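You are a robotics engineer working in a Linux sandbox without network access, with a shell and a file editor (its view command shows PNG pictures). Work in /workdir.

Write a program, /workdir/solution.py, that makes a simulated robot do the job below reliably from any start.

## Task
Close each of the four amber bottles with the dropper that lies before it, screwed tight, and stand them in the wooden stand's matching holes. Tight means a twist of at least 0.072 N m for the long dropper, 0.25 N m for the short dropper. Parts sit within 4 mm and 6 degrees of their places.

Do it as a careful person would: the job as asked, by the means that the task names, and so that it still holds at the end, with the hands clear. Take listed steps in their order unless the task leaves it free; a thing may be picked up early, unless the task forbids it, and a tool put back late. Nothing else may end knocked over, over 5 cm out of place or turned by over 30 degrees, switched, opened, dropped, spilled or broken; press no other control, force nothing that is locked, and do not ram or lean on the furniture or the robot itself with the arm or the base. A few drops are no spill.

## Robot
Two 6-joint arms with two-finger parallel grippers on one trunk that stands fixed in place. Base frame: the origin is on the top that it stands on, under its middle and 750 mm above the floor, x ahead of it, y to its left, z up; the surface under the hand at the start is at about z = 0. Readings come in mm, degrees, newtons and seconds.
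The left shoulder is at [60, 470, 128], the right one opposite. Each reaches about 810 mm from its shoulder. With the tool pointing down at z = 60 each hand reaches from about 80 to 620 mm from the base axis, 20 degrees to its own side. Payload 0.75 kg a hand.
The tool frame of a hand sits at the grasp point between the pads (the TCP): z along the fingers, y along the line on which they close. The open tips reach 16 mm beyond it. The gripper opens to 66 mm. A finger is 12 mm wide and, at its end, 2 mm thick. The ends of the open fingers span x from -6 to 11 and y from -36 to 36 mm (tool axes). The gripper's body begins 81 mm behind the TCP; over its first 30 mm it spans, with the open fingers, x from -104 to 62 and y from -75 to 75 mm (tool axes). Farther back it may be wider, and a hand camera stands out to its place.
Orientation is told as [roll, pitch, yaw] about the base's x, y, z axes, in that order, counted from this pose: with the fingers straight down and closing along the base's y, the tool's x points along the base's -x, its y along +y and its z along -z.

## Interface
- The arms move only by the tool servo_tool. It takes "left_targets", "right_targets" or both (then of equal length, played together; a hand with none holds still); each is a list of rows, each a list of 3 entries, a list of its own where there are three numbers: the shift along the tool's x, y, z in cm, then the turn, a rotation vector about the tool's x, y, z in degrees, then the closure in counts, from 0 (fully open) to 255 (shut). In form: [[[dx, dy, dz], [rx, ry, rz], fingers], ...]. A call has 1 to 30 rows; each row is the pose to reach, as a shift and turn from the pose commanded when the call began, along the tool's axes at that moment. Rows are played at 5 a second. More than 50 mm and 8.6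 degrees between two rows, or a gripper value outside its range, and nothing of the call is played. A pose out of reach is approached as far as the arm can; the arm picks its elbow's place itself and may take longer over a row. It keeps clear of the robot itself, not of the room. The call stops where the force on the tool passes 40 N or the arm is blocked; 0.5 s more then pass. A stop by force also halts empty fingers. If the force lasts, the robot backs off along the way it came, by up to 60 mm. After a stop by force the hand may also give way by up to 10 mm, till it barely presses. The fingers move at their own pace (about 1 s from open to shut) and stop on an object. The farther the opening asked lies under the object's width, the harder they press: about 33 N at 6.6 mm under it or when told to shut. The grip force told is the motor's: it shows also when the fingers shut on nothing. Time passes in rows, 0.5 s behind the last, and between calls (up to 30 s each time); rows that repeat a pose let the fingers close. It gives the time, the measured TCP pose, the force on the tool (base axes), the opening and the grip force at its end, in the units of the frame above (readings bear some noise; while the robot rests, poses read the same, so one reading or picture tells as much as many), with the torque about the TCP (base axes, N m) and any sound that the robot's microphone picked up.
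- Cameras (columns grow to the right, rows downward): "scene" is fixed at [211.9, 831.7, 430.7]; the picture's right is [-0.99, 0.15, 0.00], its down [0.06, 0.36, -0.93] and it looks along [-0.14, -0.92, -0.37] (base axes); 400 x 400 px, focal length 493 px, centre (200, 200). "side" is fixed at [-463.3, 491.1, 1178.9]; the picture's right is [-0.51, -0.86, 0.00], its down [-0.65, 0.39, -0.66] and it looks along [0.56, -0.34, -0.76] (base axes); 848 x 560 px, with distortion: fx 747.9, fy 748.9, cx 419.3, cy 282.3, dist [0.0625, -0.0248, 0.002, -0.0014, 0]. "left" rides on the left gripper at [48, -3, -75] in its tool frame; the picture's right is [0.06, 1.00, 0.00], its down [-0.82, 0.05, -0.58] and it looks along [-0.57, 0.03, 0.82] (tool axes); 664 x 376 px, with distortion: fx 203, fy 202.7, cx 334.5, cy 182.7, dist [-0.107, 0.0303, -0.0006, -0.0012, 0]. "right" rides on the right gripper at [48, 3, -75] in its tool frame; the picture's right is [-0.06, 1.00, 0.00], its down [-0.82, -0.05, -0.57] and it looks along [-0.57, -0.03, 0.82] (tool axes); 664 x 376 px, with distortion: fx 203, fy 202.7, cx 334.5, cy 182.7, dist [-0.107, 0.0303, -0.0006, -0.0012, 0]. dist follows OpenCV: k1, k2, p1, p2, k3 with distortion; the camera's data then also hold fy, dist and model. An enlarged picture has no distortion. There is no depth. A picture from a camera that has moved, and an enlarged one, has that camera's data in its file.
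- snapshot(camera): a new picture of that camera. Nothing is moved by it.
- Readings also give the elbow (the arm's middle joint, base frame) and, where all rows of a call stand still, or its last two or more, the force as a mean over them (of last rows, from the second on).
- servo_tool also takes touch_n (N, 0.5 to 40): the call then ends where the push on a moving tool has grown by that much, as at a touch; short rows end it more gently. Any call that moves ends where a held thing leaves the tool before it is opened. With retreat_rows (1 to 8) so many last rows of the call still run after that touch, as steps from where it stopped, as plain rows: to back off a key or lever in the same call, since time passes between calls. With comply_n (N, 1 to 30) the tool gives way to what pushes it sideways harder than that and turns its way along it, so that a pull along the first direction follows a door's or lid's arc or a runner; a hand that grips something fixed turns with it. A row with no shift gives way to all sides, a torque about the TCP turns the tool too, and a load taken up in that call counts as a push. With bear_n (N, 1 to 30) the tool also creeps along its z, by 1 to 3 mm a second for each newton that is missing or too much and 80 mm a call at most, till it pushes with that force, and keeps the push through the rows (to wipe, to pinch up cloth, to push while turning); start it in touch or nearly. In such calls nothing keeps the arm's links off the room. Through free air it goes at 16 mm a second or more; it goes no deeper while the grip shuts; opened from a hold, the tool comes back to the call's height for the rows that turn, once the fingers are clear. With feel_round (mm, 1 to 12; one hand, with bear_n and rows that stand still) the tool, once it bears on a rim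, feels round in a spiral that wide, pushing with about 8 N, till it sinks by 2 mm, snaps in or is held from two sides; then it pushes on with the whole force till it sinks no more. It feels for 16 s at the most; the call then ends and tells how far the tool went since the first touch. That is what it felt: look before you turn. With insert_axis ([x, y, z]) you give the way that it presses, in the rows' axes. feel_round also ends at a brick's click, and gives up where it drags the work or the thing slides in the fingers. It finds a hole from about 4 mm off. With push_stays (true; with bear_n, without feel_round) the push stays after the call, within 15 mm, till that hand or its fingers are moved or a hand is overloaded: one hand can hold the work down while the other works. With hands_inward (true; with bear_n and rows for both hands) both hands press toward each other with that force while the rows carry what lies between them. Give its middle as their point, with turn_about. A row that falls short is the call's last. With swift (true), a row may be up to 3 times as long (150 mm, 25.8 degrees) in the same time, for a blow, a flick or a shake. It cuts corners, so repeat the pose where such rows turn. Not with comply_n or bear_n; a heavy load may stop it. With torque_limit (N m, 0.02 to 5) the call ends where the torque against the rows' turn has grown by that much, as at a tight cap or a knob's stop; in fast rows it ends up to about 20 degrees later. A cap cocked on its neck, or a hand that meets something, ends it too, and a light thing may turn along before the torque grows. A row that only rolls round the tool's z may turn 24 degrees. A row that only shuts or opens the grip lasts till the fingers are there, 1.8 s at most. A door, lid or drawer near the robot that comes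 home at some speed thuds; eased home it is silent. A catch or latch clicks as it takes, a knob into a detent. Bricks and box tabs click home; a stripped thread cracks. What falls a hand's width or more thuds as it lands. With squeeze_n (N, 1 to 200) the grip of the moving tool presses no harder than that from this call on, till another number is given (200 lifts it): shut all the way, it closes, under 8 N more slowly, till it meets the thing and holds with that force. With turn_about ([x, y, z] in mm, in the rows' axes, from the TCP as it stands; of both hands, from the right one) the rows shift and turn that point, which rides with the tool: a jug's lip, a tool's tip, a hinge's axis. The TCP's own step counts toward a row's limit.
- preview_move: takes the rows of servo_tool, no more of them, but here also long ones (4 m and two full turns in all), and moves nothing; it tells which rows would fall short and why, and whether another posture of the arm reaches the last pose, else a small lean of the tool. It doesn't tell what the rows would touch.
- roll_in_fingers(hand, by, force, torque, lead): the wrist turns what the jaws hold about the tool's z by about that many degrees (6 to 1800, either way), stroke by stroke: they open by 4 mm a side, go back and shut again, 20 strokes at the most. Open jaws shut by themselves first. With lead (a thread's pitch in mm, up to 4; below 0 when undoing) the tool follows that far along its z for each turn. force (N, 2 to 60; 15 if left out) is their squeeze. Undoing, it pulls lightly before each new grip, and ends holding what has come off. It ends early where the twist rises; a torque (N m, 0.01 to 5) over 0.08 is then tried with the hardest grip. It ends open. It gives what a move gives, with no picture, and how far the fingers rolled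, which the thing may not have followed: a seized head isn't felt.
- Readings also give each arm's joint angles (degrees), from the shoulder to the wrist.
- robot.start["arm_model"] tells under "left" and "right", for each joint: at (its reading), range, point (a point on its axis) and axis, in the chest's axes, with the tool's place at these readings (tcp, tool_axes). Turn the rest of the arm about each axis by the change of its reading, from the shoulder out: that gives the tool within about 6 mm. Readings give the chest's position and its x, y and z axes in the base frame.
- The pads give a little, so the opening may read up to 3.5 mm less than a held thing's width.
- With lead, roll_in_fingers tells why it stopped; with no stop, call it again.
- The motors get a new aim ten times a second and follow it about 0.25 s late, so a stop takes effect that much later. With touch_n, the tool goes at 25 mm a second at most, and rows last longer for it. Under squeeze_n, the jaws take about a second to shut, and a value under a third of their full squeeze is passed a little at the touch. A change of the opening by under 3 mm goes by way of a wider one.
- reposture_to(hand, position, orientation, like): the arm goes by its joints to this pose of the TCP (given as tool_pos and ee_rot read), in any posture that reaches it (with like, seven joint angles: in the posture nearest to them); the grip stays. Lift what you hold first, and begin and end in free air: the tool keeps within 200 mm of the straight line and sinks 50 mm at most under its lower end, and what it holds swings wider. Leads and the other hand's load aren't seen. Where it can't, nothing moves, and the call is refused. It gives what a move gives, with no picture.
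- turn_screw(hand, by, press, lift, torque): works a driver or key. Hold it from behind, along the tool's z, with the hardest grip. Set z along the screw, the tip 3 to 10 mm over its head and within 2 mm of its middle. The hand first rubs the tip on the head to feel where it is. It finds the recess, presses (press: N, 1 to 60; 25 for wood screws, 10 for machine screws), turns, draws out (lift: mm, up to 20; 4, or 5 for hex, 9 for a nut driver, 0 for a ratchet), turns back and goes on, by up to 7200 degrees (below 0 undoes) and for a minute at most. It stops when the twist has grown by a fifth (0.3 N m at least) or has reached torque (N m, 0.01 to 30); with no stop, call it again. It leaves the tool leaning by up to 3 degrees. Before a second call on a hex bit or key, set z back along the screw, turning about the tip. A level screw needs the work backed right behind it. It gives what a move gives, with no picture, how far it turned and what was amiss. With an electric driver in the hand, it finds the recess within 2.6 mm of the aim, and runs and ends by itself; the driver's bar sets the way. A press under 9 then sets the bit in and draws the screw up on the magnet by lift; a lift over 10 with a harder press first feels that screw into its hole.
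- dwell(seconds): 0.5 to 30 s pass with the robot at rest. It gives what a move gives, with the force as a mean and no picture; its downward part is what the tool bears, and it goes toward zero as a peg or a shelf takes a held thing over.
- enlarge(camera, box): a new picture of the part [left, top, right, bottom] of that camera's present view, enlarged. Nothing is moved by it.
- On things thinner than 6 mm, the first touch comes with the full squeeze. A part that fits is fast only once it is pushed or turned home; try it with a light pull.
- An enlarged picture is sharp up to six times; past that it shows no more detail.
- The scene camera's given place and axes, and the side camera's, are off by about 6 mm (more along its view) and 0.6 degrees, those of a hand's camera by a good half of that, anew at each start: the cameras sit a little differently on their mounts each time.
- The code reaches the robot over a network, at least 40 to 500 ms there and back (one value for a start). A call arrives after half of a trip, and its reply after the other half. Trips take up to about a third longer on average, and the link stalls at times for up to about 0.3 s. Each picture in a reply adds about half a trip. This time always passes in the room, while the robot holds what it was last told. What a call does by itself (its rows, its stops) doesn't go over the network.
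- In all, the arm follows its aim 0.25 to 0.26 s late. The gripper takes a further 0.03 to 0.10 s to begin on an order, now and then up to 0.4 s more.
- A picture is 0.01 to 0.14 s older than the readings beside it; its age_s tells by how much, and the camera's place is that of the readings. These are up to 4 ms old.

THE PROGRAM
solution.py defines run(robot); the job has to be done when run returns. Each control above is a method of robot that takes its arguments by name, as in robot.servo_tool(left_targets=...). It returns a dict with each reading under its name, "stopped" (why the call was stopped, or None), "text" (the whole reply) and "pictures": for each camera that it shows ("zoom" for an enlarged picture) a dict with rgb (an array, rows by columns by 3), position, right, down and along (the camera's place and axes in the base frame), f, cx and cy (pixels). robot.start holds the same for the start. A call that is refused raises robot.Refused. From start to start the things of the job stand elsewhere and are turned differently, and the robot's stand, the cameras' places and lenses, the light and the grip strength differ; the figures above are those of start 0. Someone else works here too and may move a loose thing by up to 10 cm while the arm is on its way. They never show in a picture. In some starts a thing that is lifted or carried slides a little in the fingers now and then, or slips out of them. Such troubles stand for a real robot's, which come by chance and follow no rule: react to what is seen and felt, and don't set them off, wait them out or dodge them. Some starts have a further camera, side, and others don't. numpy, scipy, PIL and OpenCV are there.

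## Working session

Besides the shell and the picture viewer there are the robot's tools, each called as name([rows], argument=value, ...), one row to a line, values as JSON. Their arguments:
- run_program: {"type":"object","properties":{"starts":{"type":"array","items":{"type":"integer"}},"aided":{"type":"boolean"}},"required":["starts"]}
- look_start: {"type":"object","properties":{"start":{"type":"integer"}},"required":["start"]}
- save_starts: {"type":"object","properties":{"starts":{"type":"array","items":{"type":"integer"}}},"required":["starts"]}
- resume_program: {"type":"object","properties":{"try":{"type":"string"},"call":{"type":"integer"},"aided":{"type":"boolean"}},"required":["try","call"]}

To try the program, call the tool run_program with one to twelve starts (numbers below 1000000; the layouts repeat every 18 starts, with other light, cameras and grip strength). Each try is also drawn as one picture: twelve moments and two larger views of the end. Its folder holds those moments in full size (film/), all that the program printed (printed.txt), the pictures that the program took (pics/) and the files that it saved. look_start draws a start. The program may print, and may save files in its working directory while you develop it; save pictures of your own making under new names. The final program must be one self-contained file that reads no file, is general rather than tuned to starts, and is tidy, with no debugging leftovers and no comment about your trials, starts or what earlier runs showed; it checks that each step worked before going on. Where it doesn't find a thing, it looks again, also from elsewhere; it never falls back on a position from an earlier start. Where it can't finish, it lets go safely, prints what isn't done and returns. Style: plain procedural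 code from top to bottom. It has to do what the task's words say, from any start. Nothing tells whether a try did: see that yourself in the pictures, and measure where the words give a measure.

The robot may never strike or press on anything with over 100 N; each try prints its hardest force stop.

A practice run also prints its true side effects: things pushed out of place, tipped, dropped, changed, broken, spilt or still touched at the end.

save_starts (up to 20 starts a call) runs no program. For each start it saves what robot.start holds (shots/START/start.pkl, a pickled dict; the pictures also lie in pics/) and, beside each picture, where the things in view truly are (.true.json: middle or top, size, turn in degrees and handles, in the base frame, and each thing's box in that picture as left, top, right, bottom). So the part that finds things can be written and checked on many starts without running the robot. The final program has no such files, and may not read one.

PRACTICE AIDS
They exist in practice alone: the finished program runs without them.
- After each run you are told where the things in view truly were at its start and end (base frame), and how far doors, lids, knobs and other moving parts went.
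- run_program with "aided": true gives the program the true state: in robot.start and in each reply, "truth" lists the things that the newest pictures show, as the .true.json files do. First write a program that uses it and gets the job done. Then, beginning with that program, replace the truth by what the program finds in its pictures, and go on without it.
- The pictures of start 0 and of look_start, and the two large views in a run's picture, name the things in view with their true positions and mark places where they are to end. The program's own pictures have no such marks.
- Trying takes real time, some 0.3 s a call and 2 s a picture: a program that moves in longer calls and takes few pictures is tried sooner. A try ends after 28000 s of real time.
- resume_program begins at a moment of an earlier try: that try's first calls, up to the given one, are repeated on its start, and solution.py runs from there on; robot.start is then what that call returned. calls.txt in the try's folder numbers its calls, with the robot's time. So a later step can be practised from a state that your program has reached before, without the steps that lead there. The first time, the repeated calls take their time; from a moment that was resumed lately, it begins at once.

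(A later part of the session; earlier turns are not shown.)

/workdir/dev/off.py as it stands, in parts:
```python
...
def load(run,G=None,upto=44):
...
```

```bash
cd /workdir && python3 - <<'E'
import pickle,numpy as np
from scipy.spatial.transform import Rotation as R
np.set_printoptions(precision=2,suppress=True,linewidth=200)
log=pickle.load(open('runs/019_start212/log.pkl','rb'))
prev=None
for n in range(686,754):
    name,kw,r=log[n]
    if name!='servo_tool': continue
    A=R.from_euler('xyz',r['right_ee_rot'],degrees=True).as_matrix()@np.diag([-1,1,-1])
    cur=(np.array(r['right_tool_pos']),np.array(r['left_tool_pos']),np.array(r['right_joint angles']))
    if prev is not None:
        row=kw['right_targets'][-1]
        print(n,len(kw['right_targets']),'cmd',(A@row[0]*10).round(1),'got',(cur[0]-prev[0]).round(1),'holder',(cur[1]-prev[1]).round(1),'rel',(cur[0]-cur[1]).round(1),'dq',(cur[2]-prev[2])[[0,1,3,4,5,6]])
    prev=cur
E
```

```text
687 4 cmd [ 1.1 -0.  -5.8] got [ 0.1  0.7 -3.7] holder [ 0.  -0.1  0.1] rel [-48.8   5.3  34.3] dq [ 0.   0.6  0.1 -0.4  0.3  0.7]
688 4 cmd [ 0.   0.1 -6.1] got [ 0.5  0.3 -1.3] holder [ 0.5  0.5 -1.1] rel [-48.8   5.1  34.1] dq [-0.2  0.4  0.2 -0.8  0.4  0.6]
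689 4 cmd [ 0.2  1.2 16.5] got [1.  0.1 0.1] holder [ 0.   0.1 -0.3] rel [-47.8   5.1  34.5] dq [ 0.  -0.2 -0.5  1.2 -0.5 -1.3]
690 5 cmd [-0.  -0.2 15.3] got [-0.2 -1.7 13. ] holder [-0.4 -0.2  0.2] rel [-47.6   3.6  47.3] dq [ 0.  -1.9 -0.2  0.5 -0.7 -2.1]
691 3 cmd [  1.1   4.4 -11.8] got [ 2.1  1.1 -3.4] holder [0.2 0.  0.2] rel [-45.7   4.7  43.7] dq [-0.3  0.6 -0.2 -0.1  0.   0.9]
692 3 cmd [-1.6  1.8 -1.4] got [ 1.1  1.2 -0.8] holder [1.6 0.7 0.3] rel [-46.2   5.2  42.6] dq [-0.2  0.3  0.  -0.5 -0.1  0.6]
693 3 cmd [-2.3 -1.5 -1.8] got [-0.9 -0.1 -0.9] holder [-0.5 -0.2  0. ] rel [-46.6   5.3  41.7] dq [ 0.1  0.  -0.1  0.3 -0.1 -0.6]
694 3 cmd [-0.9  1.7  2. ] got [-0.1  0.1 -0.1] holder [-0.2 -0.1  0. ] rel [-46.5   5.5  41.6] dq [ 0.1  0.2 -0.2  0.2  0.4 -0.1]
695 4 cmd [-0.9 -1.9 -9.6] got [-1.4 -0.3 -4.5] holder [-0.2  0.   0. ] rel [-47.7   5.2  37.1] dq [ 0.2  0.4  0.6 -0.6  0.1  1.6]
696 4 cmd [ 2.1  0.1 -6.1] got [ 1.4  1.1 -3.2] holder [ 1.3  0.8 -0.4] rel [-47.6   5.5  34.3] dq [-0.3  0.7  0.2 -0.9  0.3  1.1]
697 4 cmd [ 0.   0.1 -6.1] got [-0.2  0.5 -2.1] holder [ 0.4  0.4 -1.6] rel [-48.2   5.6  33.8] dq [ 0.   0.6  0.1 -0.6  0.5  0.9]
698 4 cmd [ 0.2  1.2 17.4] got [ 0.5 -0.5 -0.5] holder [-0.1  0.2 -1.4] rel [-47.6   4.9  34.7] dq [ 0.  -0.2 -0.4  1.  -0.5 -1.1]
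699 5 cmd [ 0.1  0.  15. ] got [-0.8 -0.5 10.6] holder [-1.1 -0.5  1.1] rel [-47.3   4.9  44.2] dq [ 0.1 -1.8 -0.4  1.1 -0.9 -2.8]
700 3 cmd [ 1.3 -5.  -4.5] got [-0.7 -0.6  0.1] holder [-0.6 -0.6  0.3] rel [-47.4   4.9  44. ] dq [ 0.  -0.1  0.6 -0.8  0.1  1.9]
701 3 cmd [ 2.1 -1.3 -9.8] got [ 0.  -0.8 -0.8] holder [-1.4 -0.7  0.3] rel [-46.    4.8  42.9] dq [ 0.   0.   0.3 -0.2  0.1  0.1]
702 3 cmd [ 1.9 -0.2  0.4] got [ 1.5 -1.1 -1.1] holder [ 0.1 -0.1  0.3] rel [-44.6   3.8  41.5] dq [-0.1  0.   0.   0.3  0.  -0.1]
703 4 cmd [ 0.2 -0.6 -7.1] got [-0.2  0.8 -4.8] holder [0.4 0.1 0.2] rel [-45.2   4.5  36.5] dq [ 0.   0.9  0.  -0.3  0.3  0.7]
704 4 cmd [ 0.6 -0.7 -6.1] got [ 0.3  0.4 -2.2] holder [0.2 0.2 0. ] rel [-45.1   4.7  34.3] dq [-0.1  0.3  0.3 -0.6  0.2  1.3]
705 3 cmd [ 0.1  1.3 13.3] got [ 0.5 -0.5 -0.1] holder [ 0.  -0.1 -0.2] rel [-44.6   4.3  34.4] dq [ 0.  -0.1 -0.1  0.5 -0.2 -1. ]
706 5 cmd [ 0.  -0.1 15.3] got [ 0.8 -2.6 13.4] holder [-0.4 -0.2  0.3] rel [-43.4   1.9  47.5] dq [-0.1 -2.1 -0.4  1.1 -0.8 -2.9]
707 3 cmd [ -2.7   4.4 -11.5] got [-1.1  2.6 -3.7] holder [0.4 0.1 0.2] rel [-44.9   4.4  43.6] dq [ 0.1  0.9 -0.2 -0.5  0.5  1.4]
708 3 cmd [-0.2 -2.4 -5.6] got [-0.3  0.2 -0.8] holder [0.3 0.  0.1] rel [-45.5   4.6  42.7] dq [ 0.1  0.1  0.1 -0.2 -0.1 -0.1]
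709 4 cmd [ 0.3 -0.7 -5.4] got [-0.3  0.  -6.5] holder [-0.3 -0.1  0.3] rel [-45.5   4.7  35.9] dq [ 0.   0.7  0.4 -0.2  0.1  0.9]
710 4 cmd [ 0.9 -0.4 -6.1] got [-0.5 -0.3 -2.8] holder [-0.6 -0.2 -1.2] rel [-45.4   4.6  34.3] dq [ 0.1  0.7  0.  -0.2  0.9  0.6]
711 3 cmd [ 0.1  1.1 12. ] got [ 0.2  0.  -0.2] holder [ 0.   0.1 -0.2] rel [-45.2   4.5  34.3] dq [ 0.  -0.1 -0.1  0.3 -0.3  0.1]
712 5 cmd [ 0.   0.1 15.5] got [0.3 0.2 9.9] holder [ 0.2 -0.1  0.6] rel [-45.1   4.8  43.6] dq [-0.1 -1.5 -0.5  0.8 -0.9 -2.8]
713 3 cmd [ -4.7  -1.5 -11.3] got [-2.5 -1.   1.8] holder [ 0.1 -0.2  0.3] rel [-47.7   4.   45.1] dq [0.5 0.  0.1 0.  0.9 1.2]
714 3 cmd [-1.8  0.3 -2.9] got [-1.9 -0.1 -1.7] holder [-0.2 -0.1  0.1] rel [-49.4   4.   43.3] dq [ 0.2  0.1  0.4 -0.3  0.2  0.1]
715 3 cmd [ 0.4  1.4 -0.7] got [-0.1  0.  -3.3] holder [-0.2 -0.2  0.2] rel [-49.3   4.2  39.8] dq [0.1 0.3 0.  0.2 0.  0. ]
716 3 cmd [ 0.9  0.  11.6] got [0.7 0.6 2.6] holder [-0.1  0.1  0.2] rel [-48.5   4.7  42.2] dq [-0.2 -0.3 -0.2  0.  -0.3 -0.2]
717 4 cmd [ -1.5  -1.  -16.2] got [-0.9 -0.7 -3.2] holder [ 0.  -0.1  0.1] rel [-49.4   4.1  38.9] dq [ 0.2  0.5  0.4 -0.5  0.6  1.1]
718 4 cmd [ 1.2  0.3 -7.1] got [-0.2  0.5 -4.5] holder [-0.2  0.   0. ] rel [-49.4   4.6  34.4] dq [0.  0.6 0.  0.1 0.  0.5]
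719 4 cmd [ 0.1  0.1 -5.1] got [ 1.1  0.5 -1.4] holder [ 0.8  0.7 -1.1] rel [-49.1   4.4  34.1] dq [-0.2  0.7  0.1 -0.9  0.7  1.2]
720 4 cmd [ 0.1  1.2 15.6] got [ 0.4  0.  -0.1] holder [ 0.   0.1 -0.4] rel [-48.7   4.3  34.4] dq [ 0.  -0.3 -0.1  0.6 -0.7 -0.9]
721 5 cmd [ 0.1  0.  15.2] got [-0.4 -1.   9.3] holder [-0.4 -0.2  0.4] rel [-48.7   3.5  43.3] dq [ 0.1 -1.6 -0.5  1.2 -0.8 -2.6]
722 3 cmd [ 4.6  5.  -7.7] got [4.4 2.2 0.5] holder [1.6 0.5 0.1] rel [-45.9   5.2  43.7] dq [-0.8  0.4 -0.3 -1.  -0.2  0.8]
723 3 cmd [ 0.   0.8 -1.8] got [ 2.4  1.  -0.2] holder [2.6 1.  0.1] rel [-46.1   5.2  43.4] dq [-0.3  0.1 -0.4  0.1 -0.3 -0.1]
724 3 cmd [-4.1 -1.9 -2.6] got [-0.4  0.1 -0.2] holder [-0.1  0.   0. ] rel [-46.4   5.3  43.2] dq [ 0.   0.1  0.   0.1  0.  -0.1]
725 3 cmd [-2.  -0.  -1.4] got [-1.6 -0.6 -0.3] holder [-1.5 -0.6  0.3] rel [-46.5   5.3  42.6] dq [ 0.3  0.   0.   0.4  0.2 -0.2]
726 4 cmd [-0.7  1.3 -6.7] got [-0.2  0.9 -5. ] holder [ 0.8  0.5 -0.3] rel [-47.5   5.7  37.9] dq [ 0.   0.8  0.1 -0.5  0.4  0.8]
727 4 cmd [-0.4  0.4 -6.7] got [-0.1 -0.1 -4.1] holder [ 0.   0.2 -0.4] rel [-47.6   5.4  34.2] dq [-0.1  0.3  0.8 -1.2 -0.1  1.7]
728 4 cmd [ 0.2 -0.3 -5.6] got [-0.3  0.5 -1.7] holder [ 0.   0.7 -1.7] rel [-47.9   5.2  34.2] dq [ 0.   0.4  0.1 -0.5  0.3  0.7]
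729 4 cmd [ 0.2  1.3 17.1] got [ 0.  -0.3  0.1] holder [-0.5 -0.2 -0.2] rel [-47.4   5.1  34.5] dq [ 0.  -0.4 -0.2  1.  -0.7 -1.3]
730 5 cmd [ 0.  -0.1 15.3] got [-0.8 -0.4  8.8] holder [-0.6 -0.6  1.7] rel [-47.6   5.3  41.6] dq [ 0.1 -1.5 -0.1  0.6 -0.8 -2.1]
731 3 cmd [ 4.4 -6.9 -1.9] got [-0.2 -0.7  3.6] holder [-0.3 -0.3  0.4] rel [-47.5   4.9  44.8] dq [ 0.  -0.3  0.1 -0.5  0.3  0.9]
732 3 cmd [  3.4  -2.4 -10.8] got [ 1.2 -2.4 -0.5] holder [-1.9 -0.9 -0.1] rel [-44.4   3.4  44.4] dq [0.  0.  0.2 0.2 0.5 0.3]
733 3 cmd [ 1.7  0.1 -2.3] got [ 0.4  0.  -2.1] holder [ 0.1 -0.1  0.3] rel [-44.1   3.5  42. ] dq [-0.1  0.2  0.1  0.   0.  -0.5]
734 3 cmd [ 1.7 -1.6  4.2] got [1.  0.3 0.4] holder [1.3 0.6 0.7] rel [-44.4   3.2  41.7] dq [-0.2  0.   0.  -0.4 -0.1  0.6]
735 4 cmd [  1.   -1.3 -10.4] got [ 0.7 -0.5 -4.8] holder [ 0.8  0.1 -0.1] rel [-44.5   2.6  37. ] dq [0.  0.6 0.1 0.3 0.2 0.5]
736 4 cmd [-0.2  0.1 -5.6] got [-0.2 -0.5 -3.1] holder [ 0.   0.  -0.5] rel [-44.7   2.1  34.4] dq [-0.1  0.5  0.6 -1.   0.3  1.3]
737 3 cmd [ 0.1  1.2 13.2] got [ 0.2 -0.3  0.1] holder [-0.1 -0.1  0. ] rel [-44.4   1.9  34.5] dq [ 0.  -0.4  0.   0.4 -0.5 -0.7]
738 5 cmd [-0.  -0.  15.1] got [-0.1 -1.1 11.9] holder [ 0.1 -0.1  0.4] rel [-44.6   0.9  46. ] dq [ 0.  -1.7 -0.6  1.1 -0.6 -2.9]
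739 3 cmd [ -4.3   7.6 -10.5] got [-0.3  3.7 -1. ] holder [0.3 0.1 0.1] rel [-45.2   4.5  44.9] dq [ 0.3  1.3 -1.2  0.2  1.   0.4]
740 3 cmd [-3.1  2.9 -2.9] got [-0.4  1.2 -2.3] holder [0.4 0.1 0.3] rel [-46.    5.6  42.3] dq [ 0.1  0.3 -0.3  0.3  0.1  0.1]
741 3 cmd [-2.7 -2.1  4.3] got [ 0.2  0.2 -0.4] holder [0.3 0.3 0. ] rel [-46.1   5.5  41.9] dq [-0.2  0.   0.4 -0.6 -0.3  0.2]
742 3 cmd [-2.5  3.   3.5] got [-1.1 -0.1 -0.6] holder [-0.6 -0.2 -0.1] rel [-46.6   5.6  41.4] dq [ 0.2 -0.2  0.   0.5 -0.3 -0.6]
743 4 cmd [ -1.5  -0.  -16.3] got [ 0.3  0.9 -5. ] holder [ 0.7  0.4 -0.2] rel [-47.    6.1  36.6] dq [ 0.   1.   0.  -0.4  0.7  1.9]
744 4 cmd [-1.9  0.3 -6.1] got [-0.4  0.4 -2.8] holder [ 0.2  0.5 -0.6] rel [-47.6   6.   34.4] dq [ 0.   0.5  0.  -0.3  0.2  0.6]
745 3 cmd [ 0.   1.2 13.5] got [ 0.1  0.  -0.1] holder [-0.1  0.  -0.2] rel [-47.4   6.   34.5] dq [ 0.  -0.2  0.1  0.1 -0.3 -0.4]
746 5 cmd [ 0.1  0.1 15.4] got [-0.8 -0.6  7.1] holder [-1.1 -0.4  0.5] rel [-47.1   5.8  41.1] dq [ 0.1 -1.3 -0.3  1.2 -0.9 -2.8]
747 3 cmd [-0.5 -6.8 -1.5] got [-3.4 -1.8  3.7] holder [-2.4 -1.2  0.3] rel [-48.1   5.2  44.5] dq [ 0.4 -0.4  0.9 -1.4  1.   2. ]
748 3 cmd [ 4.2 -3.1 -3.4] got [-0.6 -0.5 -0.2] holder [-0.8 -0.4  0.3] rel [-47.9   5.1  44. ] dq [ 0.1 -0.3  0.3 -0.1 -0.4  0.1]
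749 3 cmd [ 3.5  1.  -5.7] got [ 0.3 -1.3 -1. ] holder [ 0.  -0.1  0.1] rel [-47.6   3.9  42.9] dq [ 0.  -0.1  0.   0.5  0.  -0.7]
750 3 cmd [ 3.  -0.6 -0.9] got [ 3.1 -1.3 -0.2] holder [0.  0.  0.2] rel [-44.5   2.6  42.5] dq [-0.4  0.1  0.   0.   0.1  0.3]
751 4 cmd [-0.2 -1.5 -9.3] got [-0.2  1.3 -5.9] holder [ 0.1 -0.1  0.1] rel [-44.8   4.   36.5] dq [ 0.   1.   0.  -0.2  0.4  0.8]
752 4 cmd [ 0.1 -0.5 -6.2] got [ 0.1 -0.7 -2.3] holder [-0.1  0.  -0.2] rel [-44.6   3.3  34.4] dq [ 0.   0.5  0.4 -0.8  0.7  1.5]
753 3 cmd [ 0.1  1.2 12.4] got [ 0.2 -0.2 -0.1] holder [-0.1 -0.1 -0.3] rel [-44.3   3.2  34.6] dq [ 0.  -0.1  0.   0.3 -0.3 -0.5]
```

```bash
cd /workdir && cp dev/sol_018.py solution.py && wc -l solution.py && cat dev/build.sh && ls runs | tail -30
```

```text
1610 solution.py
#!/bin/bash
# build.sh [extra.py] ; RESUME="('run',n)" for resume ; FINAL=1 for the clean program
cd /workdir
if [ -n "$FINAL" ]; then cat src/p[0-9].py | grep -v '^ *dbg(' > solution.py; else
{ cat src/p[0-9].py $1; echo "_RESUME = ${RESUME:-None}"; cat dev/wrap.py; } > solution.py; fi
python3 -m py_compile solution.py
017_start136
017_start137
017_start139
017_start140
017_start143
017_start161
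018_start200
018_start201
018_start202
018_start203
018_start204
018_start205
018_start206
018_start207
018_start208
018_start209
018_start210
018_start211
019_start211
019_start212
019_start213
019_start214
019_start215
019_start216
019_start217
019_start230
019_start231
019_start232
019_start235
019_start237
```

```bash
cd /workdir && cat src/p5.py
```

```text
# ---------------------------------------------------------------- closing a bottle

STROKE = 120  # the hand's roll to either side
TIGHT = {LONG_STEM: 0.072 + 0.12, SHORT_STEM: 0.25 + 0.07}  # N m: the twist asked for, and more for friction
COCKED = 8  # a cap that leans more than this does not sit on its thread
# Where a part is tried, one after the other, if it does not go in at once.
ASIDES = [radius * turn(angle * Z)[:, 0] for radius, angle in (
    (0, 0), (2.8, 0), (0, 0), (1.8, 180), (1.8, 90), (1.8, 270), (1.5, 0),
    (3.2, 180), (3.2, 60), (3.2, 300), (3.2, 120), (3.2, 240))]


def station(worker):
    """Where a bottle's lip is while it is being closed."""
    return np.array([250, 50 * worker.sign, 200])


def with_y(pose, way):
    """The same pose of a round thing, turned about its axis so that its y is nearest to `way`."""
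    across = unit(np.cross(way, pose[:3, 2]))
    return frame(pose[:3, 3], np.c_[across, np.cross(pose[:3, 2], across), pose[:3, 2]])


def side_grasp(holder, kind, pose):
    """The holder's pose round the body of a bottle."""
    pose = with_y(pose, own_pose(holder, *WAIT)[:3, 1])
    return pose @ frame((height_of(kind) - BELOW_LIP[kind]) * Z, turn(90 * Y))


def present(holder):
    """Brings the bottle in the holder's hand to the station, upright."""
    foot = frame(station(other(holder)) - height_of(holder.load.kind) * Z)
    glide(holder, with_y(foot, own_pose(holder, *WAIT)[:3, 1]) @ inv(holder.hold))


def hand_over(worker, holder):
    """The holder takes the bottle's body from the side while the worker holds its neck."""
    bottle, lip = worker.load, station(worker)
    kind = bottle.kind
    travel(holder, own_pose(holder, *WAIT))
    fingers(holder, OPEN)
    travel(worker, upright(worker, lip, height_of(kind), 0))
    pose = held(worker)
    for back, span, spread in ((70, 12, [0.05, 5, 5, 5, 0.02]), (30, 0, [0.05, 3, 1.5, 1, 0.02])):
        glide(holder, side_grasp(holder, kind, pose) @ frame(-back * Z))
        view = look_at(holder, carry(pose, [[0, 0, 0], [0, 0, height_of(kind)]]), radius_of(kind) + 14)
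        pose, share = fit_shape(view, kind, with_y(pose, tool(holder)[:3, 1]), spread, height_of(kind) - 6, span)
        dbg('side', share, pose[:3, 3] - held(worker)[:3, 3], check(bottle, pose))
        if share < 0.3:
            raise Trouble(f'the {holder.name} hand does not see the {bottle.name}')
    grasp = side_grasp(holder, kind, pose)
    glide(holder, grasp, stride=15)
    settle(holder, grasp, 1.5)
    mismatch = carry(held(worker), height_of(kind) * Z) - carry(pose, height_of(kind) * Z)
    mismatch[2] = min(mismatch[2], 0)  # a bottle that hangs lower than the worker knows has slid in its fingers
    world.mismatch = world.mismatch_above = mismatch
    grip(holder, bottle, pose, height_of(kind) - BELOW_LIP[kind])
    let_go(worker)
    glide(worker, raised(tool(worker), 45))
    stand_by(holder)


def presented(holder):
    """The pose of the holder's bottle as the worker must take it, since the two arms' errors differ."""
    return frame(world.mismatch) @ held(holder)


def over_neck(worker, pose, kind, gap):
    """The worker's pose that holds the dropper on a bottle's axis, its collar `gap` over the lip."""
    cap = with_y(pose, pointing(-20 * worker.sign, 0, 180)[:, 1]) @ frame((height_of(kind) + gap) * Z)
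    return cap @ inv(worker.hold)


def line_up(worker, holder, first):
    """Measures where the stem is beside the bottle's axis, corrects for it and tells how far off it was.

    Each hand's camera tells that across its own line of sight, so the errors of the two arms drop out.
    The first look, with the whole stem in view, also tells how the dropper leans in the fingers.
    """
    kind, cap, axis = holder.load.kind, held(worker), held(holder)[:3, 2]
    length = worker.load.stem - 9 if first else 11
    ends, lip = carry(cap, [[0, 0, -2], [0, 0, -length]]), height_of(kind) * Z
    ways, gaps = [axis], [[0, 0]]
    for arm, shift, spread in ((holder, -world.mismatch, 1.5), (worker, np.zeros(3), 5)):
        guess = with_y(frame(shift) @ presented(holder), tool(arm)[:3, 1])
        view = look_at(arm, np.vstack([ends + shift, carry(guess, lip - 36 * Z)]), radius_of(kind) + 4)
        bottle, share = fit_shape(view, kind, guess, [0.05, spread, spread, 0.02, 0.02], span=12 * (arm is worker))
        stem, clearness = (ends, 1) if arm is worker else fit_stem(
            view, ends + shift, 0.15 * length if first else 0, 13 if first else 5)
        mouth = carry(bottle, lip)
        ways.append(unit(np.cross(axis, mouth - view.pose[:3, 3])))
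        gaps.append((stem - mouth) @ ways[-1])
        dbg(' stem', arm.name, share, float(clearness), gaps[-1], (inv(guess) @ bottle)[:3, 3])
        if share < 0.12 or clearness < (0.35 if first else 0.6):
            if first:
                raise Trouble('the stem and the neck are not seen clearly')
            gaps[-1] = [0, 0]
    upper, lower = np.linalg.solve(ways, gaps).T
    if first:
        lean = np.degrees(np.cross(cap[:3, 2], unit(axis * (length - 2) + upper - lower)))
        worker.hold = worker.hold @ frame(-2 * Z, turn(lean @ cap[:3, :3])) @ frame(2 * Z)
    error = ends[0] - upper - carry(presented(holder), lip)
    world.mismatch = world.mismatch + error - (error @ axis) * axis
    dbg('line up', upper, lower, world.mismatch, collar_gap(worker, holder), true_gap())
    return max(norm(upper), norm(lower))


def collar_gap(worker, holder):
    return (inv(presented(holder)) @ held(worker))[2, 3] - height_of(holder.load.kind)


def seat(worker, holder):
    """Lowers the collar over the neck. If it stays on the lip, lifts it and tries a little to the side."""
    kind, gaps = holder.load.kind, []
    for aside in ASIDES:
        goal = over_neck(worker, frame(aside) @ presented(holder), kind, 4)
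        glide(worker, goal, stride=8)
        settle(worker, goal, 0.8)
        dbg('over lip', aside[:2], collar_gap(worker, holder), true_gap())
        gaps.append(touch_down(worker, goal, lambda: collar_gap(worker, holder)))
        dbg('touched', gaps[-1], true_gap())
        if gaps[-1] < max(max(gaps) - 5, -RESTING - 1.5):
            return
        glide(worker, raised(tool(worker), 11 - collar_gap(worker, holder)), stride=6)
    raise Trouble('the collar does not go over the neck')


def insert(worker, holder):
    """Lowers the dropper's stem into the bottle and leaves its cap resting on the neck."""
    bottle, dropper = holder.load, worker.load
    kind, stem = bottle.kind, dropper.stem
    stand_by(holder)
    sight_held(holder)
    if tool(worker)[2, 0] < 0.5:
        travel(worker, own_pose(worker, 250, 150, 260, -20, 90, 0))
    foot = frame(station(worker) - height_of(kind) * Z)
    travel(worker, over_neck(worker, foot, kind, stem + 30))
    sight_held(worker)
    if carry(held(worker), -stem * Z)[2] < station(worker)[2] + 22:
        glide(worker, over_neck(worker, foot, kind, stem + 30))
    present(holder)
    for gap, first in ((stem + 15, True), (27, False)):
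        for _ in range(4):
            goal = over_neck(worker, presented(holder), kind, gap)
            glide(worker, goal, stride=12)
            if collar_gap(worker, holder) > gap + 7:
                raise Trouble('the stem has met the lip')
            settle(worker, goal, 1.5)
            if line_up(worker, holder, first) < 2.5:
                break
        else:
            raise Trouble('the stem does not line up with the neck')
    seat(worker, holder)
    bottle.dropper, bottle.turned = dropper, 0
    let_go(worker)
    glide(worker, tool(worker) @ frame(-40 * Z), stride=15)
    dbg('released', true_gap())
    glide(worker, raised(tool(worker), 60))


def over_cap(worker, holder, angle, height=0):
    """The worker's pose from above, `height` over its place round the collar, its last joint at an angle."""
    cap = cap_on(holder.load, presented(holder))
    azimuth = bearing(cap[:3, 3] - worker.shoulder) - angle - worker.offset[5]
    return with_y(cap, pointing(azimuth)[:, 1]) @ frame((2 + TIPS + height) * Z, DOWN)


def reach_over(worker, holder):
    """Takes the worker's open hand over the neck of the bottle that the holder presents."""
    present(holder)
    world.mismatch = world.mismatch_above
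    if tool(worker)[2, 0] > 0.5:
        glide(worker, over_cap(worker, holder, STROKE * worker.sign, 55))
    else:
        travel(worker, over_cap(worker, holder, np.clip(worker.read[5], -STROKE, STROKE), 55))


def sight_cap(worker, holder):
    """Takes the place of the cap on the held bottle anew. Tells whether it sits straight."""
    guess = cap_on(holder.load, presented(holder))
    view = look_at(worker, carry(guess, [[0, 0, 0], [0, 0, height_of('cap')]]), 20)
    seen, share = fit_shape(view, 'cap', guess, [3, 3, 3, 3, 3], pivot=COLLAR / 2, span=12)
    straight = angle_between(seen[:3, 2], guess[:3, 2]) < COCKED
    dbg('cap', share, carry(seen, COLLAR / 2 * Z) - carry(guess, COLLAR / 2 * Z), angle_between(seen[:3, 2], guess[:3, 2]), true_gap())
    if share < 0.4:
        holder.load.dropper.missing, holder.load.dropper, holder.load.tight = True, None, False
        raise Trouble(f'the dropper is not on the {holder.load.name}')
    if straight:
        world.mismatch = world.mismatch + carry(seen, COLLAR / 2 * Z) - carry(guess, COLLAR / 2 * Z)
    return straight


def come_round(worker, holder, angle, height=0, opening=PINCH_OPENING):
    """Brings the open fingers round the collar, or lower. Tells whether a cap sits straight there."""
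    fingers(worker, opening)
    roll(worker, angle)
    glide(worker, over_cap(worker, holder, angle, 45))
    straight = bool(holder.load.dropper) and sight_cap(worker, holder)
    goal = over_cap(worker, holder, angle, height)
    glide(worker, goal, stride=15)
    settle(worker, goal, 1.0)
    return straight


def twist(arm):
    """The mean twist that a resting hand keeps up about its axis."""
    return np.mean([-tool(arm)[:3, 2] @ note(world.robot.dwell(seconds=0.5))[arm.name + '_torque'] for _ in range(4)])


def screw(worker, holder):
    """Turns the cap down from above, stroke by stroke, till it bears the twist that is asked for."""
    bottle, wanted = holder.load, TIGHT[holder.load.dropper.stem]
    reach_over(worker, holder)
    for _ in range(5):
        come_round(worker, holder, -STROKE)
        fingers(worker, 0, 15)
        reply = roll(worker, STROKE, pace=9, press=2.5, torque_limit=0.1)
        bottle.turned += worker.read[5] + STROKE
        dbg('stroke', bottle.turned, reply[worker.name + '_torque'][2], worker.width, true_gap())
        if reply['stopped']:
            break
    for _ in range(3):
        straight = come_round(worker, holder, -STROKE)
        fingers(worker, 0)
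        for _ in range(10):
            reply = roll(worker, worker.read[5] + 2, pace=1)
            dbg(' tighten', worker.read[5], reply[worker.name + '_torque'][2], worker.width, reply[worker.name + '_grasp_force'], true_gap())
            if reply[worker.name + '_torque'][2] > wanted and twist(worker) > wanted:
                dbg('TIGHT', straight, true_gap())
                bottle.tight = straight and bottle.turned > 360
                if bottle.tight:
                    return
                roll(worker, -STROKE - 40, pace=9)
                raise Trouble(f'the cap is jammed on the {bottle.name}')
    raise Trouble(f'the {bottle.name} does not get tight')


def take_back(worker, holder):
    """The worker takes the bottle from above, by its cap if that is tight, and the holder draws away."""
    bottle = holder.load
    if norm(tool(worker)[:3, 3] - over_cap(worker, holder, 0)[:3, 3]) > 25:
        reach_over(worker, holder)
    across = bearing(station(worker) - worker.shoulder)
    height = 0 if bottle.tight else RESTING + 5 - BELOW_LIP[bottle.kind]
    opening = PINCH_OPENING if bottle.tight else OPEN
    come_round(worker, holder, across, height, opening)
    grip(worker, bottle, presented(holder), height_of(bottle.kind) - 5 + height)
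    let_go(holder, OPEN)
    glide(holder, tool(holder) @ frame(-60 * Z), stride=20)
    glide(holder, own_pose(holder, *WAIT))


# ---------------------------------------------------------------- the stand

def sight_foot(arm, view):
    """Takes the pose of a bottle that hangs over the stand anew, since it may have swung round its collar."""
    kind, fits = arm.load.kind, []
    pivot = height_of(kind) - 5
    for angle in range(-12, 13, 4):
        guess = held(arm) @ frame(pivot * Z, turn(angle * Y)) @ frame(-pivot * Z)
        pose, share = fit_shape(view, kind, guess, [1, 2, 0.05, 0.02, 4], pivot, foot=True)
        fits.append((share - 0.004 * abs(angle), pose))
    share, pose = max(fits, key=lambda fit: fit[0])
    dbg('foot', share, pose[:3, 3] - held(arm)[:3, 3], turn_of((inv(held(arm)) @ pose)[:3, :3]), check(arm.load, pose))
    if share > 0.6:
        arm.hold = inv(tool(arm)) @ pose


def put_in_stand(arm, hole):
    """Stands the held bottle in a hole of the stand."""
    bottle = arm.load

    def floor():
        return carry(world.stand, [HOLES[hole][1], 0, HOLE_FLOOR])

    def over_hole(height):
        return upright(arm, floor() + height * Z, 0, bearing(world.stand[:3, 0]))

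    def see_hole(height):
        glide(arm, over_hole(height))
        view = look_at(arm, [floor() + 18 * Z], 65)
        pose, length = fit_stand(view, world.stand)
        dbg('stand', pose[:3, 3] - world.stand[:3, 3], length)
        if length < 100:
            glide(arm, over_hole(clear))
            find_stand(arm)
            raise Trouble('the stand has moved')
        move_stand(pose)
        sight_foot(arm, view)

    clear = 20 + max([50] + [top_of(rest) for rest in world.things if rest.placed])
    travel(arm, over_hole(clear))
    sight_held(arm)
    see_hole(70)
    for aside in ASIDES[:1] + ASIDES[2:7]:
        see_hole(38)
        goal = frame(aside) @ over_hole(26)
        glide(arm, goal, stride=10)
        settle(arm, goal, 0.8)
        dbg('over hole', true_foot(bottle, hole))
        level = touch_down(arm, goal, lambda: held(arm)[2, 3] - floor()[2], lowest=2)
        dbg('down', level, true_foot(bottle, hole))
        if level < 8:
            break
        glide(arm, raised(tool(arm), 25), stride=8)
    else:
        raise Trouble(f'the {bottle.name} does not go into its hole')
    bottle.pose, bottle.on_table = frame(floor()), True
    let_go(arm)
    glide(arm, over_hole(55), stride=15)
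    sight(arm, bottle)
    dbg('stood', bottle.pose[:3, 3] - floor(), true_foot(bottle, hole))
    if norm(carry(bottle.pose, height_of(bottle.kind) * Z) - floor() - height_of(bottle.kind) * Z) > 7:
        raise Trouble(f'the {bottle.name} does not sit in its hole')
    bottle.placed = True
    glide(arm, over_hole(clear))


# ---------------------------------------------------------------- the job

def choose_worker(bottle, dropper):
    """The hand that has more room at both parts; the right one if even, since it also serves the stand."""
    def merit(arm):
        on_bottle, on_dropper = grasp_plans(arm, bottle), grasp_plans(arm, dropper)
        if not on_dropper:
            return -1000
        return min(on_dropper[0].merit, on_bottle[0].merit if on_bottle else 0, 12) + 3 * (arm.name == 'right')

    return max(world.arms, key=merit)


def next_step(bottle, dropper, hole):
    """Does the one step that is due, going by where the bottle and its dropper are. True when all are done."""
    right = world.arms[1]
    carrier = next((arm for arm in world.arms if arm.load is bottle), None)
    if bottle.missing:
        find_again(bottle)
    elif dropper.missing:
        find_again(dropper)
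    elif carrier is None:
        arm = right if bottle.tight else choose_worker(bottle, dropper)
        if fallen(bottle):  # the hand that picks it up has it by the body, and so is its holder
            arm = other(arm)
        if not grasp_plans(arm, bottle):
            arm = other(arm)
        stand_by(other(arm))
        pick(arm, bottle)
    elif not from_side(carrier):
        if bottle.tight and carrier is right:
            put_in_stand(right, hole)
        elif bottle.tight or not grasp_plans(carrier, dropper):
            set_down(carrier)
        else:
            hand_over(carrier, other(carrier))
    elif other(carrier).load:
        insert(other(carrier), carrier)
    elif bottle.dropper and not bottle.tight:
        screw(other(carrier), carrier)
    elif bottle.tight or not grasp_plans(other(carrier), dropper):
        take_back(other(carrier), carrier)
    else:
        stand_by(carrier)
        pick(other(carrier), dropper)
    return bottle.placed


def put_away():
    """Does one step toward empty hands. True when they are empty."""
    for arm in sorted(world.arms, key=from_side):
        if from_side(arm):
            take_back(other(arm), arm)
        elif arm.load:
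            stand_by(other(arm))
            set_down(arm)
        else:
            continue
        return False
    return True


def draw_back():
    """Parts the hands and takes them clear after a step has failed."""
    for arm in sorted(world.arms, key=from_side):
        servo(arm, np.zeros((5, 2, 3)))
        if arm.load is None or (arm.load is other(arm).load and not from_side(arm)):
            level = abs(tool(arm)[2, 2]) < 0.5
            let_go(arm, max(arm.width, OPEN if level else PINCH_OPENING))
            if level:
                glide(arm, tool(arm) @ frame(-45 * Z), stride=15)
                continue
        if not from_side(arm):
            glide(arm, raised(tool(arm), np.clip(330 - tool(arm)[2, 3], 0, 110)), stride=15)
    return True


def persist(step, *parts):
    """Repeats a step till it tells that all is done, drawing back after each failure. False if it never does."""
    failures, failed = 0, False
    for _ in range(40):
        try:
            if failed:
                draw_back()
            failed = False
            if step(*parts):
                return True
        except (Trouble, world.robot.Refused, ValueError, cv2.error) as trouble:
            print(f'Trouble: {trouble}.')
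            dbg('TROUBLE', trouble)
            failures, failed = failures + 1, True
            if failures > 4:
                break
    return False


def look_round():
    world.things = []
    world.pairs = find_things()
    find_stand(world.arms[1])
    behind_parts = max(middle_of(thing)[0] for thing in world.things) + 45
    world.far_edge = max(world.far_edge, min(behind_parts, world.stand[0, 3] + 70))
    return True


def withdraw():
    for arm in world.arms:
        park(arm)
    return True


def run(robot):
    get_ready(robot)
    if not (persist(withdraw) and persist(look_round)):
        print('Not done: no bottle is closed, since the things were not all found.')
        return
    for hole, (bottle, dropper) in enumerate(world.pairs):
        dbg('=====', hole, bottle.kind)
        if not persist(next_step, bottle, dropper, hole):
            print(f'Not done: the {bottle.name} is not closed and in its hole.')
            persist(draw_back)
            if not persist(put_away):
                print('Not done: the remaining bottles, since a hand could not put its load down.')
                return
    persist(withdraw)
```

```bash
cd /workdir && cat src/p1.py | grep -v '^ *dbg('
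```

```text
"""Closes four dropper bottles and stands them in their wooden stand.

Two hands cannot both reach a small bottle on the table, so each one is closed in the air: the
worker hand gives it to the holder hand, fetches the dropper, sets it in and screws it tight.
Poses are 4x4 matrices in the base frame; lengths are in mm and angles in degrees.
"""
from types import SimpleNamespace

import cv2
import numpy as np
from numpy.linalg import inv, norm
from scipy.ndimage import gaussian_filter1d, map_coordinates
from scipy.optimize import least_squares
from scipy.spatial.transform import Rotation

X, Y, Z = np.eye(3)
DOWN = np.diag([-1.0, 1.0, -1.0])

# The arm. Joints: waist, shoulder, elbow, forearm roll, wrist, hand roll.
UPPER_ARM, FOREARM, HAND = 305.9, 300.0, 199.7
LOWEST = np.array([-170, -85, 12, -168, 20, -170])
HIGHEST = np.array([170, 76, 150, 168, 122, 170])
SLACK = np.array([0.1, 0.5, 0.35, 0.11, 0.11, 0.14])  # how far friction keeps a joint behind its aim
OPEN, TIPS = 66.0, 16.0

world = SimpleNamespace()


class Trouble(Exception):
    """A step did not work."""


# ---------------------------------------------------------------- geometry

def unit(vectors):
    return vectors / (norm(vectors, axis=-1, keepdims=True) + 1e-12)


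def turn(vector):
    return cv2.Rodrigues(np.radians(np.array(vector, float)))[0]


def turn_of(axes):
    return Rotation.from_matrix(axes).as_rotvec(degrees=True)


def frame(place, axes=np.eye(3)):
    pose = np.eye(4)
    pose[:3, :3], pose[:3, 3] = axes, place
    return pose


def carry(pose, points):
    return np.asarray(points) @ pose[:3, :3].T + pose[:3, 3]


def raised(pose, height):
    return frame(height * Z) @ pose


def bearing(vector):
    return np.degrees(np.arctan2(vector[1], vector[0]))


def angle_between(a, b):
    return np.degrees(np.arctan2(norm(np.cross(a, b)), a @ b))


def pointing(azimuth, pitch=90, roll=0):
    """Tool axes that point along an azimuth, `pitch` below the horizontal."""
    return turn(azimuth * Z) @ turn((90 + pitch) * Y) @ turn(roll * Z)


def forward(arm, q):
    """The TCP's pose at joint angles q."""
    waist, forearm = turn(q[0] * Z), turn((q[1] + q[2]) * Y)
    wrist = arm.shoulder + waist @ (UPPER_ARM * turn(q[1] * Y)[:, 2] + FOREARM * forearm[:, 2])
    axes = waist @ forearm @ turn(q[3] * Z) @ turn(q[4] * Y) @ turn(q[5] * Z)
    return frame(wrist + HAND * axes[:, 2], axes)


def joints_for(arm, pose):
    """The joint angles of a pose, with the elbow up and the wrist bent forward."""
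    wrist = pose[:3, 3] - HAND * pose[:3, 2] - arm.shoulder
    cosine = (wrist @ wrist - UPPER_ARM ** 2 - FOREARM ** 2) / (2 * UPPER_ARM * FOREARM)
    elbow = np.arccos(np.clip(cosine, -1, 1))
    shoulder = (np.arctan2(norm(wrist[:2]), wrist[2])
                - np.arctan2(FOREARM * np.sin(elbow), UPPER_ARM + FOREARM * np.cos(elbow)))
    rest = (turn(bearing(wrist) * Z) @ turn(np.degrees(shoulder + elbow) * Y)).T @ pose[:3, :3]
    return np.array([bearing(wrist), np.degrees(shoulder), np.degrees(elbow), bearing(rest[:, 2]),
                     angle_between(rest[:, 2], Z), bearing([-rest[2, 0], rest[2, 1]])])


def within_reach(arm, pose, margin=0):
    q = joints_for(arm, pose) - arm.offset
    return bool(np.all((q > LOWEST + margin) & (q < HIGHEST - margin)))


# ---------------------------------------------------------------- moving

def note(reply):
    """Keeps the readings of a reply."""
    for arm in world.arms:
        axes = Rotation.from_euler('xyz', reply[arm.name + '_ee_rot'], degrees=True).as_matrix()
        arm.read = joints_for(arm, frame(reply[arm.name + '_tool_pos'], axes @ DOWN))
        arm.width = reply[arm.name + '_gripper_width']
    return reply


def as_rows(arm, steps):
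    """The robot's form of a list of (shift, turn) steps."""
    return {arm.name + '_targets': [[(np.array(shift) / 10).tolist(), np.array(swivel, float).tolist(), arm.grip]
                                    for shift, swivel in steps]}


def servo(arm, steps, **options):
    """Plays steps of (shift, turn) from the pose commanded last. Checks that nothing held was lost."""
    reply = note(world.robot.servo_tool(**as_rows(arm, steps), **options))
    if reply['stopped']:
        arm.side = np.zeros(6)
    for hand in world.arms:
        if hand.load and hand.width < 5:
            lost, hand.load = hand.load, None
            lost.pose, lost.missing = tool(hand) @ hand.hold, other(hand).load is not lost
            if lost.missing and lost.dropper and not lost.tight:
                lost.dropper.missing, lost.dropper = True, None
            raise Trouble(f'the {hand.name} hand lost the {lost.name}')
    return reply


def other(arm):
    return world.arms[arm is world.arms[0]]


def tool(arm):
    """Where the TCP truly is: the readings, corrected by the calibration."""
    return forward(arm, arm.read + arm.offset)


def steps_between(a, b, stride):
    shift, swivel = norm(b[:3, 3] - a[:3, 3]), norm(turn_of(a[:3, :3].T @ b[:3, :3]))
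    return int(max(shift / stride, swivel / 7.5)) + 1


def play(arm, path):
    """Leads the arm through a list of joint angles, aiming each joint ahead by its slack."""
    while path:
        q, side = arm.read, arm.side
        aim = q + SLACK * side
        back, rows = inv(forward(arm, aim)), []
        while path and len(rows) < 22:
            goal, path = path[0] - arm.offset, path[1:]
            side = np.clip(side + (goal - q) / 0.04, -1, 1)
            q, last, aim = goal, aim, goal + SLACK * side
            count = steps_between(forward(arm, last), forward(arm, aim), 45)
            for between in np.linspace(last, aim, count + 1)[1:]:
                step = back @ forward(arm, between)
                rows.append((step[:3, 3], turn_of(step[:3, :3])))
        arm.side = side
        if servo(arm, rows + rows[-1:] * (0 if path else 2))['stopped']:
            raise Trouble(f'the {arm.name} arm was stopped')


def glide(arm, pose, stride=30):
    """Moves the TCP along a straight line, `stride` mm a row. Tells how far short of the pose it ends."""
    start = tool(arm)
    shift, swivel = pose[:3, 3] - start[:3, 3], turn_of(pose[:3, :3] @ start[:3, :3].T)
    parts = np.linspace(0, 1, steps_between(start, pose, stride) + 1)[1:]
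    poses = [frame(start[:3, 3] + part * shift, turn(part * swivel) @ start[:3, :3]) for part in parts]
    play(arm, [joints_for(arm, between) for between in poses])
    return norm(tool(arm)[:3, 3] - pose[:3, 3])


def joint_path(arm, start, end):
    count = 1
    while True:
        path = list(np.linspace(start, end, count + 1))
        poses = [forward(arm, q) for q in path]
        if all(steps_between(a, b, 36) == 1 for a, b in zip(poses, poses[1:])):
            return path[1:]
        count += 1 + count // 8


def swing(arm, *poses):
    """Moves through free air joint by joint, by way of the given poses."""
    stops = [arm.read + arm.offset] + [joints_for(arm, pose) for pose in poses]
    play(arm, [q for a, b in zip(stops, stops[1:]) for q in joint_path(arm, a, b)])
    if norm(tool(arm)[:3, 3] - poses[-1][:3, 3]) > 20:
        raise Trouble(f'the {arm.name} arm was held up on its way')


def allowed(arm, *poses):
    """Whether the robot would let the hand pass through the poses, or hold it off its own body."""
    stops = [arm.read] + [joints_for(arm, pose) - arm.offset for pose in poses]
    steps = [inv(forward(arm, arm.read)) @ forward(arm, q)
             for a, b in zip(stops, stops[1:]) for q in np.linspace(a, b, 6)[1:]]
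    reply = world.robot.preview_move(**as_rows(arm, [(step[:3, 3], turn_of(step[:3, :3])) for step in steps]))
    return 'fall short' not in reply['text']


def settle(arm, pose, tolerance=1.0):
    """Works off what friction has left of a move in free air."""
    for _ in range(3):
        error = inv(tool(arm)) @ pose
        if norm(error[:3, 3]) < tolerance and norm(turn_of(error[:3, :3])) < 0.6 * tolerance:
            return
        glide(arm, pose)


def touch_down(arm, pose, level, lowest=-np.inf):
    """Lowers the hand from a pose in short steps till its load bears on something, then eases off.

    `level` tells how high the load is, and `lowest` where that is low enough. Gives the last level.
    """
    levels = [level()]
    while len(levels) < 3 or (levels[-2] - levels[-1] > 2.5 and levels[-1] > lowest and len(levels) < 11):
        if len(levels) > 2:
            pose = tool(arm)
        glide(arm, raised(pose, tool(arm)[2, 3] - pose[2, 3] - 6), stride=4)
        levels.append(level())
    glide(arm, raised(tool(arm), max(10 - levels[-3] + levels[-1], 0)), stride=4)
    return levels[-1]


def roll(arm, angle, pace=23, press=0, **options):
    """Rolls the hand to an angle of its last joint, `pace` degrees a row, pressed `press` mm ahead."""
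    parts = np.linspace(0, angle - arm.read[5], int(abs(angle - arm.read[5]) / pace) + 2)
    return servo(arm, [(press * Z, part * Z) for part in parts], **options)


def fingers(arm, opening, squeeze=200):
    """Sets the fingers' opening; 0 shuts them on what is between them."""
    arm.grip = max(int(round(255 * (1 - opening / OPEN))), 0)
    servo(arm, np.zeros((2, 2, 3)), squeeze_n=squeeze)
```

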